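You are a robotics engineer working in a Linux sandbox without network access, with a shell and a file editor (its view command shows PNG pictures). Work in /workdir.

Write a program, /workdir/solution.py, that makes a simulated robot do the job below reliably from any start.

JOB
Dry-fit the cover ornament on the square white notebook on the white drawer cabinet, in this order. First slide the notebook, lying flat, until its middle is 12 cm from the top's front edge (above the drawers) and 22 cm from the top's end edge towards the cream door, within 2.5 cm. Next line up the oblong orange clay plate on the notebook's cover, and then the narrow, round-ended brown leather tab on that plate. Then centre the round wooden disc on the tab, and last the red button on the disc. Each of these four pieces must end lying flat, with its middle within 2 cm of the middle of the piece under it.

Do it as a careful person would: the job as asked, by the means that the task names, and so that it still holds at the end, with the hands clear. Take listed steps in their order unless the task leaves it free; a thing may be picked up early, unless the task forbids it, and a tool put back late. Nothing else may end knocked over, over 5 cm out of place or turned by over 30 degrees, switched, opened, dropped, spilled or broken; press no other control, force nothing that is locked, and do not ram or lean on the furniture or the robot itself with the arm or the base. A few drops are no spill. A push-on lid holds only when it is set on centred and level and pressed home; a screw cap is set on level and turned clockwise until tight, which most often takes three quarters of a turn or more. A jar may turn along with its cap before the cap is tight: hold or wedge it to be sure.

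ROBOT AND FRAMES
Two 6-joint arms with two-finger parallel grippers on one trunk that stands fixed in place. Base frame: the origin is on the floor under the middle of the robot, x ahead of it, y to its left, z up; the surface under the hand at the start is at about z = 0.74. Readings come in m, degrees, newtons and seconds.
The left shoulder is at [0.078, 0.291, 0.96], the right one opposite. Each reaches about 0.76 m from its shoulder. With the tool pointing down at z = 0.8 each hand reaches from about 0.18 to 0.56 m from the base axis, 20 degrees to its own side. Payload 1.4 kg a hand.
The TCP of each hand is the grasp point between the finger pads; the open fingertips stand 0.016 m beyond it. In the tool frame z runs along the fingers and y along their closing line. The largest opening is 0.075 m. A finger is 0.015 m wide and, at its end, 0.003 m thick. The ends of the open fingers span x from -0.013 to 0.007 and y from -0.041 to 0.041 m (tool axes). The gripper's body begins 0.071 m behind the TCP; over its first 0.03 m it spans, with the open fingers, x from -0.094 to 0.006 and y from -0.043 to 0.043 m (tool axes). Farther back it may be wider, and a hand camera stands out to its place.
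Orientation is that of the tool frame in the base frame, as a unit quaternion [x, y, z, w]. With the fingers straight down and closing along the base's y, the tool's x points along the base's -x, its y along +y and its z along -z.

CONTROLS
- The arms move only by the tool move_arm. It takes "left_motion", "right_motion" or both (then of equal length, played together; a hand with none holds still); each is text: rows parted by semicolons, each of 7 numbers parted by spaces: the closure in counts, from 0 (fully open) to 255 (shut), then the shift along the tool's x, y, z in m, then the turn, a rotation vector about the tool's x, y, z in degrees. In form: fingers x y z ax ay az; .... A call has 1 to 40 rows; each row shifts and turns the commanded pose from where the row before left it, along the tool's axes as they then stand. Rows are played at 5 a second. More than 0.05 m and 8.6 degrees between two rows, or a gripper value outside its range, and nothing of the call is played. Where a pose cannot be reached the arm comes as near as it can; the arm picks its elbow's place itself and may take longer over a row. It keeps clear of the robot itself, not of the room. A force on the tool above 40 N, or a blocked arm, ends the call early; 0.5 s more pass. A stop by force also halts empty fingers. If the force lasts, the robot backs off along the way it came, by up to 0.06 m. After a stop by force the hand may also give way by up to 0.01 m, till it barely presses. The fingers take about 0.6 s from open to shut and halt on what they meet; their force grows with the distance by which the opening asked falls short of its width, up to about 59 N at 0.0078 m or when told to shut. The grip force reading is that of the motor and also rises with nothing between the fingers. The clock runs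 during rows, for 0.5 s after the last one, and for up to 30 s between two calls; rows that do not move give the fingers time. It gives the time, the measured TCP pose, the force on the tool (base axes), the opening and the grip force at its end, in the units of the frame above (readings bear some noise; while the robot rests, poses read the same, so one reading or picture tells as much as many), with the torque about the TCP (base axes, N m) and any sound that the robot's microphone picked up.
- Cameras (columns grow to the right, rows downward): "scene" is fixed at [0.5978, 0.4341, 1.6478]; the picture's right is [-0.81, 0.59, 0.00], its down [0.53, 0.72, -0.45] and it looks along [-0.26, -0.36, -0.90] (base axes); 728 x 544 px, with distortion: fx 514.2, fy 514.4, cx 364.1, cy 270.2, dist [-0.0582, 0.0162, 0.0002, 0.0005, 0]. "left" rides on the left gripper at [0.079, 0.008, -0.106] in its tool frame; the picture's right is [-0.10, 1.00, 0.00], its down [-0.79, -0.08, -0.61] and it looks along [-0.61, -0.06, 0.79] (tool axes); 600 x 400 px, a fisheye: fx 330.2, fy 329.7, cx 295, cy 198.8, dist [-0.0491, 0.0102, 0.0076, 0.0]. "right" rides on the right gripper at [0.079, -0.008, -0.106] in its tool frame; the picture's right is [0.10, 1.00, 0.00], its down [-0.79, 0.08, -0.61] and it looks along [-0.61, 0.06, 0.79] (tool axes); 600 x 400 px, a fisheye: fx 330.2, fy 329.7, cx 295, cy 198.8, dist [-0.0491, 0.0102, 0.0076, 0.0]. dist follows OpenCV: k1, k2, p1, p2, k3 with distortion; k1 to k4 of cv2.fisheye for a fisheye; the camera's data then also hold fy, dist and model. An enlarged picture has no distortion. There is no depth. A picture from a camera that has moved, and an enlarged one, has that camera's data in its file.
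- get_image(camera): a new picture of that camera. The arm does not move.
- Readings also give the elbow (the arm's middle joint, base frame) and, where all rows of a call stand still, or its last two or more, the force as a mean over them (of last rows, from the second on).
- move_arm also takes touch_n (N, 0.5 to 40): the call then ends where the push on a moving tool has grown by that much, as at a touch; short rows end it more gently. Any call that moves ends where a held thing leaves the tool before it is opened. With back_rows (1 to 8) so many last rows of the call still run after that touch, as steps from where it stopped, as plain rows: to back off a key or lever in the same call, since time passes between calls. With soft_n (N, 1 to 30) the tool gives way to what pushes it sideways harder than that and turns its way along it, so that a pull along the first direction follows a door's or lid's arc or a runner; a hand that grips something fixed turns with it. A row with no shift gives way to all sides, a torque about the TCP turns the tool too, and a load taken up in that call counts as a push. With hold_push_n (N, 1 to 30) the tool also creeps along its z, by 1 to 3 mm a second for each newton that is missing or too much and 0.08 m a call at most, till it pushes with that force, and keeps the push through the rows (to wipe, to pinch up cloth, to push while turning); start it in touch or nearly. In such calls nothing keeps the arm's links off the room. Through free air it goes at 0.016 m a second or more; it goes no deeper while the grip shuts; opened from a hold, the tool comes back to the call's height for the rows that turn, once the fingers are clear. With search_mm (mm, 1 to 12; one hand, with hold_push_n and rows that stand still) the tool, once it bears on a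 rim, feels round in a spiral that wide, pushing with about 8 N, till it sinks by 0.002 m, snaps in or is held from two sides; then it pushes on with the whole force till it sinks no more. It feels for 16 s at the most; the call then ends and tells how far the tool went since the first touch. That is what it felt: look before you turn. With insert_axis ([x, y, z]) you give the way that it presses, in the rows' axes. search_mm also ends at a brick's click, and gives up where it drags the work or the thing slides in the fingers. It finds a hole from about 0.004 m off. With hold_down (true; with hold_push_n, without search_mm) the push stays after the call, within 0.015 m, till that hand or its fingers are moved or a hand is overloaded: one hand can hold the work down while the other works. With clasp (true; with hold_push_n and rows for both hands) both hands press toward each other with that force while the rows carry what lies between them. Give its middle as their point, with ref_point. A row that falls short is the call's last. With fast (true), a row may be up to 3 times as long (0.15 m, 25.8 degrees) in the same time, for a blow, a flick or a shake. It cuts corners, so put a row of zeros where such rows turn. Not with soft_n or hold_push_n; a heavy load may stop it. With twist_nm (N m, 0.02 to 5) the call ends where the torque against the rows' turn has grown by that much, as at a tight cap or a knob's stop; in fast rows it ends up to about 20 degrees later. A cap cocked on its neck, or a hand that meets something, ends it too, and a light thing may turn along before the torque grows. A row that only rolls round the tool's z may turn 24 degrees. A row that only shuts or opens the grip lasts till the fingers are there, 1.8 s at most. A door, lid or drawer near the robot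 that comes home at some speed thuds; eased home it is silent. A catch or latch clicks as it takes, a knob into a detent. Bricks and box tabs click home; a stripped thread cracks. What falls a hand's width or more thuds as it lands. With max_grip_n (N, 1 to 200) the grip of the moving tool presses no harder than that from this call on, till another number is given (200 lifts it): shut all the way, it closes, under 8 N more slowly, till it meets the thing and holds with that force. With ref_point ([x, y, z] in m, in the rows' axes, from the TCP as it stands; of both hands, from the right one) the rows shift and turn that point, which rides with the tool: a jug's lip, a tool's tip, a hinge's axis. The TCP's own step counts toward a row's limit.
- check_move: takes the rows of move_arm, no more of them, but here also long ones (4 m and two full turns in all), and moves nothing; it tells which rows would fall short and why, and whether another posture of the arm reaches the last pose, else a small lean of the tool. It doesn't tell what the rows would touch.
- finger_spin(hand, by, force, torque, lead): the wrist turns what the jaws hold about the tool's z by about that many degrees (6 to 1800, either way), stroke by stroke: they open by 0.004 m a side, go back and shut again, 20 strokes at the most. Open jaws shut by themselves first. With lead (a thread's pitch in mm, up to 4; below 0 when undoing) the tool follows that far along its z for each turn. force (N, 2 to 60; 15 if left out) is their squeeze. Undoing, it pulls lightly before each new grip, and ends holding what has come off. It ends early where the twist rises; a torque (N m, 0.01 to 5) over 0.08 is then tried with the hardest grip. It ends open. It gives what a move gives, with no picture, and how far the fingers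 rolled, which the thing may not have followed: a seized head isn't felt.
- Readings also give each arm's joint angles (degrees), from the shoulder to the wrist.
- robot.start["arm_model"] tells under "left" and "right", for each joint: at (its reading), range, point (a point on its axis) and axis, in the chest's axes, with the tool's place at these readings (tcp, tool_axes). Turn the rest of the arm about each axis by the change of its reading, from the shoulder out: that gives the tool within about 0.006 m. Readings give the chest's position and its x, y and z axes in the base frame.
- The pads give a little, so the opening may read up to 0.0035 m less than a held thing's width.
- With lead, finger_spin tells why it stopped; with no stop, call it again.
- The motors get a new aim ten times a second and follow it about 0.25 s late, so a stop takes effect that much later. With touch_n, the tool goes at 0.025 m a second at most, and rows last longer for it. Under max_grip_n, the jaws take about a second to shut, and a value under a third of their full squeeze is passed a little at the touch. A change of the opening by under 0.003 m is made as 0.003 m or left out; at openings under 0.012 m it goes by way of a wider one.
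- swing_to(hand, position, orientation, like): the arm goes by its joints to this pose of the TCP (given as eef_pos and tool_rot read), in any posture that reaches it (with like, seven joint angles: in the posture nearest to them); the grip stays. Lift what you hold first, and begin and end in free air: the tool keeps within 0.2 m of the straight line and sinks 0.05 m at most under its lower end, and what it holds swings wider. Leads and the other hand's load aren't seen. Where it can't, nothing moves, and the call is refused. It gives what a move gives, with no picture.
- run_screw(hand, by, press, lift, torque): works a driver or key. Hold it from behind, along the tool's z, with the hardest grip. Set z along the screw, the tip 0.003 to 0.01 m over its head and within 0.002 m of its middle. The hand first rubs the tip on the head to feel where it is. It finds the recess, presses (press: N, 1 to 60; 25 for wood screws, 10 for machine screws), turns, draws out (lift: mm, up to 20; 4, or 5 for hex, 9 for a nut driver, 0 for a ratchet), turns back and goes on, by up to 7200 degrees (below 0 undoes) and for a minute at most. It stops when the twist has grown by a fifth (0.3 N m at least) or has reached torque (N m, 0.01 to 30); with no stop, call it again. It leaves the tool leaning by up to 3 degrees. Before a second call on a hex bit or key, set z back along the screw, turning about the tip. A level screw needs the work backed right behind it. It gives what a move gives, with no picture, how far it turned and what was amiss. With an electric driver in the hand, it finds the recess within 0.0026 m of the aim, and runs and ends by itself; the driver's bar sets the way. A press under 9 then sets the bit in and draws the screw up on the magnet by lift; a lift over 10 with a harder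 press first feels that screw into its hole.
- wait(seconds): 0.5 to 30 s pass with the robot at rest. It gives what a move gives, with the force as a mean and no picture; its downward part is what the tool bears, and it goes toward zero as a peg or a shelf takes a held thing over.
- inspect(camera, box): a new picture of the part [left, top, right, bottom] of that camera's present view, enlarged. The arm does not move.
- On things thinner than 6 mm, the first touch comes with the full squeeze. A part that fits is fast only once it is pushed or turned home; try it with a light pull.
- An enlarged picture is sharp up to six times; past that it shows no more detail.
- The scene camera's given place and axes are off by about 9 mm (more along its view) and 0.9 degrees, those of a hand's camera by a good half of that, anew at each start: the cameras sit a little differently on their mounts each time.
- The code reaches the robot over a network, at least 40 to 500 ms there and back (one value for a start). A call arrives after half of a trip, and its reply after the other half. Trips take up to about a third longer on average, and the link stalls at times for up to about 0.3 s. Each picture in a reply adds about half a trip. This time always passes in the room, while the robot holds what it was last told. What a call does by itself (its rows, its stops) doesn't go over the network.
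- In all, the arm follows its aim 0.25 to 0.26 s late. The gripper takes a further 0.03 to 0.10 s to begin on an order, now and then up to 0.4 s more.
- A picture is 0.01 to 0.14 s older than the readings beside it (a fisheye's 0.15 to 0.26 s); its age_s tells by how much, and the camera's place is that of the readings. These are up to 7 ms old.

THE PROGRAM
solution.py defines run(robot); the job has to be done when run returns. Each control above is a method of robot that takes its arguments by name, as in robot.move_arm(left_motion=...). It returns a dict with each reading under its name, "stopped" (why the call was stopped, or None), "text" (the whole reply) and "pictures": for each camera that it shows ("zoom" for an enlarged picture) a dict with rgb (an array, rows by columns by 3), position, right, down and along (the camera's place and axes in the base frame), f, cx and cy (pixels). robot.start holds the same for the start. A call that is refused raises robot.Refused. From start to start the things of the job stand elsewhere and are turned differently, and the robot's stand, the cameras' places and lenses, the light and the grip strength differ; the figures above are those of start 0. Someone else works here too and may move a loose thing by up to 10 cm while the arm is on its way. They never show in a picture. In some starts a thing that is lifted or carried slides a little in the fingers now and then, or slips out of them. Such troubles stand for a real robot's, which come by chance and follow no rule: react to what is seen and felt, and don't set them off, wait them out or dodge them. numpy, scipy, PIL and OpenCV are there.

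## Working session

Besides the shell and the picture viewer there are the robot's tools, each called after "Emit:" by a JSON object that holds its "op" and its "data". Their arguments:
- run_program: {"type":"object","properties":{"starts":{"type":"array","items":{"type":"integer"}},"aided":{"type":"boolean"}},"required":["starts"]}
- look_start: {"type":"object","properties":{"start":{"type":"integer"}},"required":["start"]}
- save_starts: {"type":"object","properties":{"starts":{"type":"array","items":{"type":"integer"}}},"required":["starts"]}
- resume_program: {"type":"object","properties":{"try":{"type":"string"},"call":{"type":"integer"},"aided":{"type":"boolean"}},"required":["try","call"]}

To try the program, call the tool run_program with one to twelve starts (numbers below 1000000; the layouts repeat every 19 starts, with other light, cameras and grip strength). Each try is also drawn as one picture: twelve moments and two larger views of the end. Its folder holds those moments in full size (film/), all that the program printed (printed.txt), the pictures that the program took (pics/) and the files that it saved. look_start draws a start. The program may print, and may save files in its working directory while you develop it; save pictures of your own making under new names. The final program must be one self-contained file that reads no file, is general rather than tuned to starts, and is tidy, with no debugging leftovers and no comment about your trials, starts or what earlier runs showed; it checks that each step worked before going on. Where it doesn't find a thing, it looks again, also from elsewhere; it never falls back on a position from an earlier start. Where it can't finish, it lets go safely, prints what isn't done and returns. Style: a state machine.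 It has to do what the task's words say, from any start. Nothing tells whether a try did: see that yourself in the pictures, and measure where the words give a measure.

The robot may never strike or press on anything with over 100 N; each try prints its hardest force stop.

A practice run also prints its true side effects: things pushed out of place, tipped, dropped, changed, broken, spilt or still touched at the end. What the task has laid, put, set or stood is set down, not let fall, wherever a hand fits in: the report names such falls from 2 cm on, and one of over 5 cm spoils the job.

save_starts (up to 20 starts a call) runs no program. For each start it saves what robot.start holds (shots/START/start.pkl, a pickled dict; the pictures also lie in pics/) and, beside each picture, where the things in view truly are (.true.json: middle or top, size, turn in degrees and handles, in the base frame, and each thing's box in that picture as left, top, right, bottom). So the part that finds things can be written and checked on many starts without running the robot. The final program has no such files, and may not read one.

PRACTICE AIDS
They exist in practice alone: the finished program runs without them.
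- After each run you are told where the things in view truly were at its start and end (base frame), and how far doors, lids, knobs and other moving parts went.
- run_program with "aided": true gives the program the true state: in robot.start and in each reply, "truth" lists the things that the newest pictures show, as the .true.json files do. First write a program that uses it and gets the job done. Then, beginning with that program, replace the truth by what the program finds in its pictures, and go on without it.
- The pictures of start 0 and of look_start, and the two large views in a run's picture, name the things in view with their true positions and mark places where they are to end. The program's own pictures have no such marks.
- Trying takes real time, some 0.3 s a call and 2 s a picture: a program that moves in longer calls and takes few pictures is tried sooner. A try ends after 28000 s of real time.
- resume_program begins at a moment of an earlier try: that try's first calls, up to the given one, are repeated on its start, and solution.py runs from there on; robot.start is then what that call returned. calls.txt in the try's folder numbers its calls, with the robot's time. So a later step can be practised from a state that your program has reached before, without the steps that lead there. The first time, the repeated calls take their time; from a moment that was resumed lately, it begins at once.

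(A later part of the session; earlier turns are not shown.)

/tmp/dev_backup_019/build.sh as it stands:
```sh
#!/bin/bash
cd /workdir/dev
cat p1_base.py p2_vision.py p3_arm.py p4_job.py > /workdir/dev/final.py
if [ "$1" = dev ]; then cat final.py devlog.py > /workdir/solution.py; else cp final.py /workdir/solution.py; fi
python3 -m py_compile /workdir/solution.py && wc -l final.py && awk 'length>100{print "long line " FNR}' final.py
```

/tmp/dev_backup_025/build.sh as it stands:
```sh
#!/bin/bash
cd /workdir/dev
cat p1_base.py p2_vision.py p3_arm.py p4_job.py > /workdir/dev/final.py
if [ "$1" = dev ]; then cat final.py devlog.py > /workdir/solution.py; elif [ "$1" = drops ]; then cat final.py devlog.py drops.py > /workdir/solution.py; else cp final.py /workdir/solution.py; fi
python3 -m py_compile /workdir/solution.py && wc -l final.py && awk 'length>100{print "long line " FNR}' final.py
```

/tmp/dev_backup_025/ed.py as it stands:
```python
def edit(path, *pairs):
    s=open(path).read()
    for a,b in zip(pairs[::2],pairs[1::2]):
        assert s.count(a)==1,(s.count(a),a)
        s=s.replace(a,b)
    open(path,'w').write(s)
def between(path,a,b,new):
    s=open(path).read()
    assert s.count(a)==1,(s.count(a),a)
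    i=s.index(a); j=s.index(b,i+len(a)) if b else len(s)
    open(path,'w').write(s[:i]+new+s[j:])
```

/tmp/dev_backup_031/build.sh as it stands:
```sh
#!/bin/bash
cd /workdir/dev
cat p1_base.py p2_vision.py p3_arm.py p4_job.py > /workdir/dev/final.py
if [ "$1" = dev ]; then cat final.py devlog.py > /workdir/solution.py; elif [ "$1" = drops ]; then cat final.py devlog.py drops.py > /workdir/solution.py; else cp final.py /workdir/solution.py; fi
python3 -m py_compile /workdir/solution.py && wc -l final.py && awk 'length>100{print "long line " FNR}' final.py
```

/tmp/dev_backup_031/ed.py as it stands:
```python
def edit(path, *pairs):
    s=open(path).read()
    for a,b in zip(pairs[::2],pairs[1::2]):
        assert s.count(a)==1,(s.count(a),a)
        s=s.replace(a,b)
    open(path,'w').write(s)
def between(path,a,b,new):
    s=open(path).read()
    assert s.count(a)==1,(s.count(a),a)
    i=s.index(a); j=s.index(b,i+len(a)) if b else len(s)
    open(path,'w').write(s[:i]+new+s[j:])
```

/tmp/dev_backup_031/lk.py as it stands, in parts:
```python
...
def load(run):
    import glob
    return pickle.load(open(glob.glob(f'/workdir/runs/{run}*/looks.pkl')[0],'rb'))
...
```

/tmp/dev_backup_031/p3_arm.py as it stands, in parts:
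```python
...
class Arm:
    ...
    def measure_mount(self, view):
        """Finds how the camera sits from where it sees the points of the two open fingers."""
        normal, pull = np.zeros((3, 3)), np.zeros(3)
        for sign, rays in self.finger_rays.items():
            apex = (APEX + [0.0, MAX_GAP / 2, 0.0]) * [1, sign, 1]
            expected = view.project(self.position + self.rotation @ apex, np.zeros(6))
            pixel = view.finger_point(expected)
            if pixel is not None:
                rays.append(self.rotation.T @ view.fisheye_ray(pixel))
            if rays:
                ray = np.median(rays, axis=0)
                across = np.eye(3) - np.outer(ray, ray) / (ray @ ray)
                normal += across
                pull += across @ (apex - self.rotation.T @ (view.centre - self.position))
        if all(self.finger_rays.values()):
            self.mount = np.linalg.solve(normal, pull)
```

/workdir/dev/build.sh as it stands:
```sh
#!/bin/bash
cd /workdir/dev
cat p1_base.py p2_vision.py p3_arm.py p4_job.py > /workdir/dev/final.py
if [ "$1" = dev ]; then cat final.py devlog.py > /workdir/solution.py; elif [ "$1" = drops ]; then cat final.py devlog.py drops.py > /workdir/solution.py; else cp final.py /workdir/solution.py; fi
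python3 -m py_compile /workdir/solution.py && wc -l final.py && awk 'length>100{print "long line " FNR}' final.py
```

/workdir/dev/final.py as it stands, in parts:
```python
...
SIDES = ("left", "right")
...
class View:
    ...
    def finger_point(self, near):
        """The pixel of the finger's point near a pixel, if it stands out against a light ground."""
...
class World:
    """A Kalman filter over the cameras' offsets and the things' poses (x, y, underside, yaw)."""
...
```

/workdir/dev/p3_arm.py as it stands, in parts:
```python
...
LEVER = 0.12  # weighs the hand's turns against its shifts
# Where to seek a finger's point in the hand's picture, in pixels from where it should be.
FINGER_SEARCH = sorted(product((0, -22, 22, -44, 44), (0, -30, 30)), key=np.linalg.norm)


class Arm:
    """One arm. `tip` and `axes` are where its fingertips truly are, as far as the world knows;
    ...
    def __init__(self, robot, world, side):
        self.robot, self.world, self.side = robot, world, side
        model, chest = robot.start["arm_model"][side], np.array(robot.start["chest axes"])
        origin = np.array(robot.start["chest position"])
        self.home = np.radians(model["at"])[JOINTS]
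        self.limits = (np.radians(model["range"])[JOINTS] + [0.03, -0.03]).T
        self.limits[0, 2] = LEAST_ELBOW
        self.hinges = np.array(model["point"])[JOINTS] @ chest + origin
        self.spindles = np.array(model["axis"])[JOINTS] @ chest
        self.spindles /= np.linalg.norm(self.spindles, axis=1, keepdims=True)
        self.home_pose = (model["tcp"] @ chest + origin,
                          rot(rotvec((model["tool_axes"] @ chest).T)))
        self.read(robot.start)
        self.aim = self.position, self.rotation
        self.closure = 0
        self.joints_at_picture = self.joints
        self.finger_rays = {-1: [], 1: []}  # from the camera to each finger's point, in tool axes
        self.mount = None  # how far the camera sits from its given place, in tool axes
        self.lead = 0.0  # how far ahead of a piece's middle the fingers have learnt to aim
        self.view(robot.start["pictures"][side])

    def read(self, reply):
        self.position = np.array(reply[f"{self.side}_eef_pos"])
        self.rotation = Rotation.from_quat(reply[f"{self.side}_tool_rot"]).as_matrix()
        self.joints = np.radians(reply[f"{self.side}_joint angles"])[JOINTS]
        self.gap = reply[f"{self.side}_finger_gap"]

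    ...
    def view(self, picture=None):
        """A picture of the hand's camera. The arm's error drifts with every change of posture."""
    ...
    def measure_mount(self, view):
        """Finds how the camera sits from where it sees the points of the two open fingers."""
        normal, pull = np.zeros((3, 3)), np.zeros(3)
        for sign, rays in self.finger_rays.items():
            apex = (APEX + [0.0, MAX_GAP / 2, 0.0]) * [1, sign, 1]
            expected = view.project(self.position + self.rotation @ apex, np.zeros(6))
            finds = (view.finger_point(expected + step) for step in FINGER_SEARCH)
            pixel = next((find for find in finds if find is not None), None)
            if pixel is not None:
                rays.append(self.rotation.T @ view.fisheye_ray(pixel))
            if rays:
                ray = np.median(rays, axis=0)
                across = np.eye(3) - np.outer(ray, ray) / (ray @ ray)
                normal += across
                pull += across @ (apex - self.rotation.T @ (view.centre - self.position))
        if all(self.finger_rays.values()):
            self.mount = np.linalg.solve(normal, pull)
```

Emit:
{"op": "save_starts", "data": {"starts": [1020,1021,1022,1023,1024,1025,1026,1027,1028,1029,1030,1031,1032,1033,1034,1035,1036,1037,1038,1039]}}

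```text
shots/1020: start.pkl, pics/000_scene.true.json, pics/000_right.true.json, pics/000_left.true.json
shots/1021: start.pkl, pics/000_scene.true.json, pics/000_right.true.json, pics/000_left.true.json
shots/1022: start.pkl, pics/000_scene.true.json, pics/000_right.true.json, pics/000_left.true.json
shots/1023: start.pkl, pics/000_scene.true.json, pics/000_right.true.json, pics/000_left.true.json
shots/1024: start.pkl, pics/000_scene.true.json, pics/000_right.true.json, pics/000_left.true.json
shots/1025: start.pkl, pics/000_scene.true.json, pics/000_right.true.json, pics/000_left.true.json
shots/1026: start.pkl, pics/000_scene.true.json, pics/000_right.true.json, pics/000_left.true.json
shots/1027: start.pkl, pics/000_scene.true.json, pics/000_right.true.json, pics/000_left.true.json
shots/1028: start.pkl, pics/000_scene.true.json, pics/000_right.true.json, pics/000_left.true.json
shots/1029: start.pkl, pics/000_scene.true.json, pics/000_right.true.json, pics/000_left.true.json
shots/1030: start.pkl, pics/000_scene.true.json, pics/000_right.true.json, pics/000_left.true.json
shots/1031: start.pkl, pics/000_scene.true.json, pics/000_right.true.json, pics/000_left.true.json
shots/1032: start.pkl, pics/000_scene.true.json, pics/000_right.true.json, pics/000_left.true.json
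shots/1033: start.pkl, pics/000_scene.true.json, pics/000_right.true.json, pics/000_left.true.json
shots/1034: start.pkl, pics/000_scene.true.json, pics/000_right.true.json, pics/000_left.true.json
shots/1035: start.pkl, pics/000_scene.true.json, pics/000_right.true.json, pics/000_left.true.json
shots/1036: start.pkl, pics/000_scene.true.json, pics/000_right.true.json, pics/000_left.true.json
shots/1037: start.pkl, pics/000_scene.true.json, pics/000_right.true.json, pics/000_left.true.json
shots/1038: start.pkl, pics/000_scene.true.json, pics/000_right.true.json, pics/000_left.true.json
shots/1039: start.pkl, pics/000_scene.true.json, pics/000_right.true.json, pics/000_left.true.json
```

```bash
cd /workdir/dev && python3 fsearch.py
```

```text
60 starts
left both found 33 one 27 std [4.1 2.9 5.1] max [ 8.4  7.8 13.5]
   1002 [(1, array([-0.4, -8.3])), (0, array([-5.7, -8. ]))] [-0.9  1.3 -5.8]
   1003 [(1, array([-18.1, -13. ])), (0, array([-17.8, -13.3]))] [-6.3  7.8 -2.1]
   1014 [(1, array([ 2.7, -2. ])), (0, array([-3.6, -1.7]))] [ 2.1  0.4 -5.1]
   1022 [(5, array([-15.4,   4. ])), (0, array([-1.8,  3. ]))] [-4.9  3.4 10.1]
   1035 [(1, array([-1.6,  9.7])), (0, array([-10.2,  10.7]))] [ 7.5  3.7 -3.7]
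   1039 [(1, array([-3.3,  7.7])), (0, array([-1. ,  6.7]))] [1.5 1.2 3.5]
right both found 31 one 29 std [ 8.6  4.3 10.1] max [29.6 12.3 38.7]
   0 [(2, array([-4. , -5.3])), (0, array([-7.5,  1. ]))] [ 0.7  2.7 -2.5]
   1005 [(2, array([ 6.2, -4.7])), (0, array([ 7.7, -2. ]))] [-2.4 -3.   0.6]
   1008 [(9, array([-68.9, -26. ])), (0, array([ 12.1, -13. ]))] [-29.6  12.3  38.7]
   1025 [(5, array([-50.8, -51. ])), (0, array([ 4.2, -8. ]))] [-29.2  11.1  30.3]
   1027 [(2, array([-6.3,  5.7])), (0, array([12., 12.]))] [-4.7 -0.9 14.4]
   1029 [(7, array([ -6.7, -31. ])), (0, array([ -7.4, -11.3]))] [-8.9  4.2 -2.6]
   1031 [(8, array([ 6.5, 15.7])), (0, array([ 1.4, 15.3]))] [ 7.9 -2.7  0.3]
   13 [(2, array([-5.3,  4.7])), (0, array([-2.5,  9.3]))] [1.3 1.7 4. ]
   59 [(1, array([-27.1, -14. ])), (0, array([-22.3, -14.3]))] [-6.5 12.   0.5]
```

```bash
cd /workdir/dev && python3 - <<'EOF'
from ed import *
edit('p3_arm.py',
'''# Where to seek a finger's point in the hand's picture, in pixels from where it should be.
FINGER_SEARCH = sorted(product((0, -22, 22, -44, 44), (0, -30, 30)), key=np.linalg.norm)
''','',
'''            finds = (view.finger_point(expected + step) for step in FINGER_SEARCH)
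            pixel = next((find for find in finds if find is not None), None)
            if pixel is not None:
''','''            pixel = view.finger_point(expected)
            if pixel is None and self.finger_shifts:  # both fingers are off by about the same
                pixel = view.finger_point(expected + np.median(self.finger_shifts, axis=0))
            if pixel is not None:
                self.finger_shifts.append(pixel - expected)
''',
'''        self.mount = None  # how far''','''        self.finger_shifts = []  # how far those points showed from where they should, in pixels
        self.mount = None  # how far''')
EOF
cat > fs2.py <<'EOF'
import pickle,sys,glob,json,types,multiprocessing as mp
exec(''.join(open(f'/workdir/dev/{p}.py').read() for p in('p1_base','p2_vision','p3_arm')))
np.set_printoptions(precision=1,suppress=True,linewidth=200); cv2.setNumThreads(1)
def start(f):
    S=pickle.load(open(f,'rb')); out={}
    for side in SIDES:
        arm=Arm(types.SimpleNamespace(start=S),World(),side); arm.view(S['pictures'][side]); out[side]=arm.mount
    return f.split('/')[-2],out
def run(n):
    S=pickle.load(open(f'/workdir/shots/{n}/start.pkl','rb')); d=glob.glob(f'/workdir/runs/*_start{n}')[-1]; out={}
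    for side in SIDES:
        arm=Arm(types.SimpleNamespace(start=S),World(),side); seq=[arm.mount]
        for f in sorted(glob.glob(d+f'/pics/*_{side}.png'))[1:5]:
            arm.view({**S['pictures'][side],'rgb':cv2.imread(f)[...,::-1].copy()}); seq.append(arm.mount)
        out[side]=[None if m is None else m*1000 for m in seq]
    return n,out
if __name__=='__main__':
    with mp.Pool(2) as p: R=p.map(start,sorted(glob.glob('/workdir/shots/*/start.pkl')))
    for side in SIDES:
        M=np.array([r[side] for _,r in R if r[side] is not None])*1000
        print(side,'found',len(M),'of',len(R),'std',M.std(0),'max',np.abs(M).max(0),[(n,r[side]*1000) for n,r in R if r[side] is not None and np.abs(r[side]).max()>.0115])
    print(run(59))
EOF
python3 fs2.py
```

```text
left found 29 of 60 std [4.3 3.  4.8] max [ 8.4  7.8 13.5] [('1031', array([-5.7, -1.1, 13.5]))]
right found 23 of 60 std [5.1 3.6 4.5] max [10.5 12.   9.4] [('59', array([-6.5, 12. ,  0.5]))]
(59, {'left': [None, array([-0.8, -3.8,  4.5]), array([-0.8, -3.7,  4.6]), array([-0.8, -3.7,  4.4]), array([-0.8, -3.7,  4.5])], 'right': [None, array([-6.3, 11.9,  0.2]), array([-6.3, 11.9,  0.1]), array([-6.3, 11.9,  0.2]), array([-6.3, 11.9,  0.1])]})
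```

```bash
cd /workdir/dev && ./build.sh dev && cp -r /workdir/dev /tmp/dev_backup_035
```

```text
1533 final.py
```

Emit:
{"op": "run_program", "data": {"starts": [59,60]}}

```text
start 59: the program ran to its end; ended at 513 s after 288 calls; force stops 0; side effects: none; picture: runs/038_start59/film.png
truly, at the start (base frame, m): notebook middle [0.53, 0.09, 0.75], turned 180.0 degrees; side cabinet top top [0.512, -0.15, 0.74], turned -90.0 degrees; polymer clay slab middle [0.477, -0.212, 0.744], turned 180.0 degrees; stiff leather tab middle [0.398, -0.221, 0.741], turned 180.0 degrees; wooden magnet blank middle [0.578, -0.243, 0.744], turned 177.0 degrees; coat button middle [0.34, 0.189, 0.742], turned -107.0 degrees; typewriter a key middle [0.408, -0.317, 0.772], slid to -0.0 (shut 0.0, open 0.003); typewriter z key middle [0.389, -0.323, 0.766], slid to -0.0 (shut 0.0, open 0.003); typewriter q key middle [0.423, -0.317, 0.778], slid to -0.0 (shut 0.0, open 0.003); typewriter s key middle [0.403, -0.329, 0.772], slid to -0.0 (shut 0.0, open 0.003); typewriter w key middle [0.419, -0.328, 0.778], slid to -0.0 (shut 0.0, open 0.003); typewriter x key middle [0.385, -0.335, 0.766], slid to -0.0 (shut 0.0, open 0.003); typewriter d key middle [0.398, -0.341, 0.772], slid to -0.0 (shut 0.0, open 0.003); typewriter e key middle [0.414, -0.34, 0.778], slid to -0.0 (shut 0.0, open 0.003); typewriter c key middle [0.38, -0.347, 0.766], slid to -0.0 (shut 0.0, open 0.003); typewriter space bar middle [0.363, -0.354, 0.762], slid to -0.0 (shut 0.0, open 0.003)
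truly, at the end (base frame, m): notebook middle [0.41, 0.007, 0.75], turned 177.0 degrees; side cabinet top top [0.512, -0.15, 0.74], turned -90.0 degrees; polymer clay slab middle [0.406, 0.005, 0.764], turned 177.0 degrees; stiff leather tab middle [0.402, 0.003, 0.769], turned 177.0 degrees; wooden magnet blank middle [0.403, 0.003, 0.774], turned -172.0 degrees; coat button middle [0.401, 0.004, 0.781], turned -118.0 degrees; typewriter space bar middle [0.363, -0.354, 0.762], slid to -0.0 (shut 0.0, open 0.003); typewriter v key middle [0.375, -0.359, 0.766], slid to -0.0 (shut 0.0, open 0.003); typewriter c key middle [0.38, -0.347, 0.766], slid to -0.0 (shut 0.0, open 0.003); typewriter b key middle [0.37, -0.371, 0.766], slid to -0.0 (shut 0.0, open 0.003); typewriter x key middle [0.385, -0.335, 0.766], slid to -0.0 (shut 0.0, open 0.003); typewriter n key middle [0.365, -0.383, 0.766], slid to -0.0 (shut 0.0, open 0.003); typewriter z key middle [0.389, -0.323, 0.766], slid to -0.0 (shut 0.0, open 0.003); typewriter g key middle [0.388, -0.364, 0.772], slid to -0.0 (shut 0.0, open 0.003); typewriter f key middle [0.393, -0.353, 0.772], slid to -0.0 (shut 0.0, open 0.003); typewriter h key middle [0.384, -0.376, 0.772], slid to -0.0 (shut 0.0, open 0.003)
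truly, parts that move: typewriter a key slides from 0 (shut) to 3 (open) mm: -0 at the start, -0 to -0 on the way, -0 at the end; typewriter z key slides from 0 (shut) to 3 (open) mm: -0 at the start, -0 to -0 on the way, -0 at the end; typewriter q key slides from 0 (shut) to 3 (open) mm: -0 at the start, -0 to -0 on the way, -0 at the end; typewriter s key slides from 0 (shut) to 3 (open) mm: -0 at the start, -0 to -0 on the way, -0 at the end; typewriter w key slides from 0 (shut) to 3 (open) mm: -0 at the start, -0 to -0 on the way, -0 at the end; typewriter x key slides from 0 (shut) to 3 (open) mm: -0 at the start, -0 to -0 on the way, -0 at the end; typewriter d key slides from 0 (shut) to 3 (open) mm: -0 at the start, -0 to -0 on the way, -0 at the end; typewriter e key slides from 0 (shut) to 3 (open) mm: -0 at the start, -0 to -0 on the way, -0 at the end
Done: the notebook is in its place, with plate, tab, disc and button stacked on it.
sur sli:not sli:not app:pla app:pla pla app:tab pla app:dis pla app:but pla fin | calls 288 looks 40

start 60: the program ran to its end; ended at 632 s after 363 calls; force stops 1, the hardest at 40 N; side effects: none; picture: runs/038_start60/film.png
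truly, at the start (base frame, m): notebook middle [0.53, 0.14, 0.75], turned 180.0 degrees; side cabinet top top [0.512, -0.1, 0.74], turned -90.0 degrees; polymer clay slab middle [0.476, -0.181, 0.744], turned 180.0 degrees; stiff leather tab middle [0.381, -0.184, 0.741], turned 180.0 degrees; wooden magnet blank middle [0.546, -0.053, 0.744], turned 137.0 degrees; coat button middle [0.337, 0.235, 0.742], turned 146.0 degrees; typewriter a key middle [0.408, -0.267, 0.772], slid to -0.0 (shut 0.0, open 0.003); typewriter q key middle [0.423, -0.267, 0.778], slid to -0.0 (shut 0.0, open 0.003); typewriter z key middle [0.389, -0.273, 0.766], slid to -0.0 (shut 0.0, open 0.003); typewriter s key middle [0.403, -0.279, 0.772], slid to -0.0 (shut 0.0, open 0.003); typewriter w key middle [0.419, -0.278, 0.778], slid to -0.0 (shut 0.0, open 0.003); typewriter x key middle [0.385, -0.285, 0.766], slid to -0.0 (shut 0.0, open 0.003); typewriter d key middle [0.398, -0.291, 0.772], slid to -0.0 (shut 0.0, open 0.003); typewriter e key middle [0.414, -0.29, 0.778], slid to -0.0 (shut 0.0, open 0.003); typewriter c key middle [0.38, -0.297, 0.766], slid to -0.0 (shut 0.0, open 0.003); typewriter f key middle [0.393, -0.303, 0.772], slid to -0.0 (shut 0.0, open 0.003)
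truly, at the end (base frame, m): notebook middle [0.419, 0.054, 0.75], turned 178.0 degrees; side cabinet top top [0.512, -0.1, 0.74], turned -90.0 degrees; polymer clay slab middle [0.42, 0.055, 0.764], turned 178.0 degrees; stiff leather tab middle [0.416, 0.054, 0.769], turned 179.0 degrees; wooden magnet blank middle [0.417, 0.054, 0.774], turned 138.0 degrees; coat button middle [0.417, 0.052, 0.781], turned 141.0 degrees; typewriter n key middle [0.365, -0.333, 0.766], slid to -0.0 (shut 0.0, open 0.003); typewriter m key middle [0.361, -0.345, 0.766], slid to -0.0 (shut 0.0, open 0.003); typewriter space bar middle [0.363, -0.304, 0.762], slid to -0.0 (shut 0.0, open 0.003); typewriter b key middle [0.37, -0.321, 0.766], slid to -0.0 (shut 0.0, open 0.003); typewriter j key middle [0.379, -0.338, 0.772], slid to -0.0 (shut 0.0, open 0.003); typewriter k key middle [0.374, -0.35, 0.772], slid to -0.0 (shut 0.0, open 0.003); typewriter v key middle [0.375, -0.309, 0.766], slid to -0.0 (shut 0.0, open 0.003); typewriter h key middle [0.384, -0.326, 0.772], slid to -0.0 (shut 0.0, open 0.003); typewriter g key middle [0.388, -0.314, 0.772], slid to -0.0 (shut 0.0, open 0.003); typewriter i key middle [0.39, -0.35, 0.778], slid to -0.0 (shut 0.0, open 0.003)
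truly, parts that move: typewriter a key slides from 0 (shut) to 3 (open) mm: -0 at the start, -0 to -0 on the way, -0 at the end; typewriter q key slides from 0 (shut) to 3 (open) mm: -0 at the start, -0 to -0 on the way, -0 at the end; typewriter z key slides from 0 (shut) to 3 (open) mm: -0 at the start, -0 to -0 on the way, -0 at the end; typewriter s key slides from 0 (shut) to 3 (open) mm: -0 at the start, -0 to -0 on the way, -0 at the end; typewriter w key slides from 0 (shut) to 3 (open) mm: -0 at the start, -0 to -0 on the way, -0 at the end; typewriter x key slides from 0 (shut) to 3 (open) mm: -0 at the start, -0 to -0 on the way, -0 at the end; typewriter d key slides from 0 (shut) to 3 (open) mm: -0 at the start, -0 to -0 on the way, -0 at the end; typewriter e key slides from 0 (shut) to 3 (open) mm: -0 at the start, -0 to -0 on the way, -0 at the end
stopped: stopped in row 5 (left hand): the force on the tool passed its limit at 40 N (th
stopped: stopped in row 15 (right hand): the held thing left the tool; the commanded pose
Done: the notebook is in its place, with plate, tab, disc and button stacked on it.
sur sli:not sli:not app:pla pla app:tab sli:tab sli:tab app:tab pla app:dis pla app:but pla fin | calls 363 looks 50
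```

```bash
cd /workdir/runs && grep -h mounts 035_start59/dev.txt 035_start60/dev.txt; grep -B5 -A3 STOPPED 035_start60/dev.txt | cut -c1-200 | head -30
```

```text
grep: 035_start59/dev.txt: No such file or directory
grep: 035_start60/dev.txt: No such file or directory
grep: 035_start60/dev.txt: No such file or directory
```

```bash
cd /workdir; ls; ls runs | tail -10; grep -n -i "STOPPED\|mounts" runs/038_start60/dev.txt | head -20; cat runs/038_start60/printed.txt | head -30
```

```text
__pycache__
dev
pics
runs
shots
solution.py
start0
033_start56
034_start57
034_start58
034_start59
034_start60
034_start61
034_start62
034_start63
038_start59
038_start60
65:   STOPPED stopped in row 5 (left hand): the force on the tool passed its limit at 40 N (the readings are from after the stop); the commanded pose is now the measured one
149:   STOPPED stopped in row 15 (right hand): the held thing left the tool; the commanded pose is now the measured one
377:mounts left [12, 14] [-1.   1.2 -0.8]
378:mounts right [13, 13] [ 6.3 -1.9 -5.1]
stopped: stopped in row 5 (left hand): the force on the tool passed its limit at 40 N (th
stopped: stopped in row 15 (right hand): the held thing left the tool; the commanded pose
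Done: the notebook is in its place, with plate, tab, disc and button stacked on it.
sur sli:not sli:not app:pla pla app:tab sli:tab sli:tab app:tab pla app:dis pla app:but pla fin | calls 363 looks 50
```

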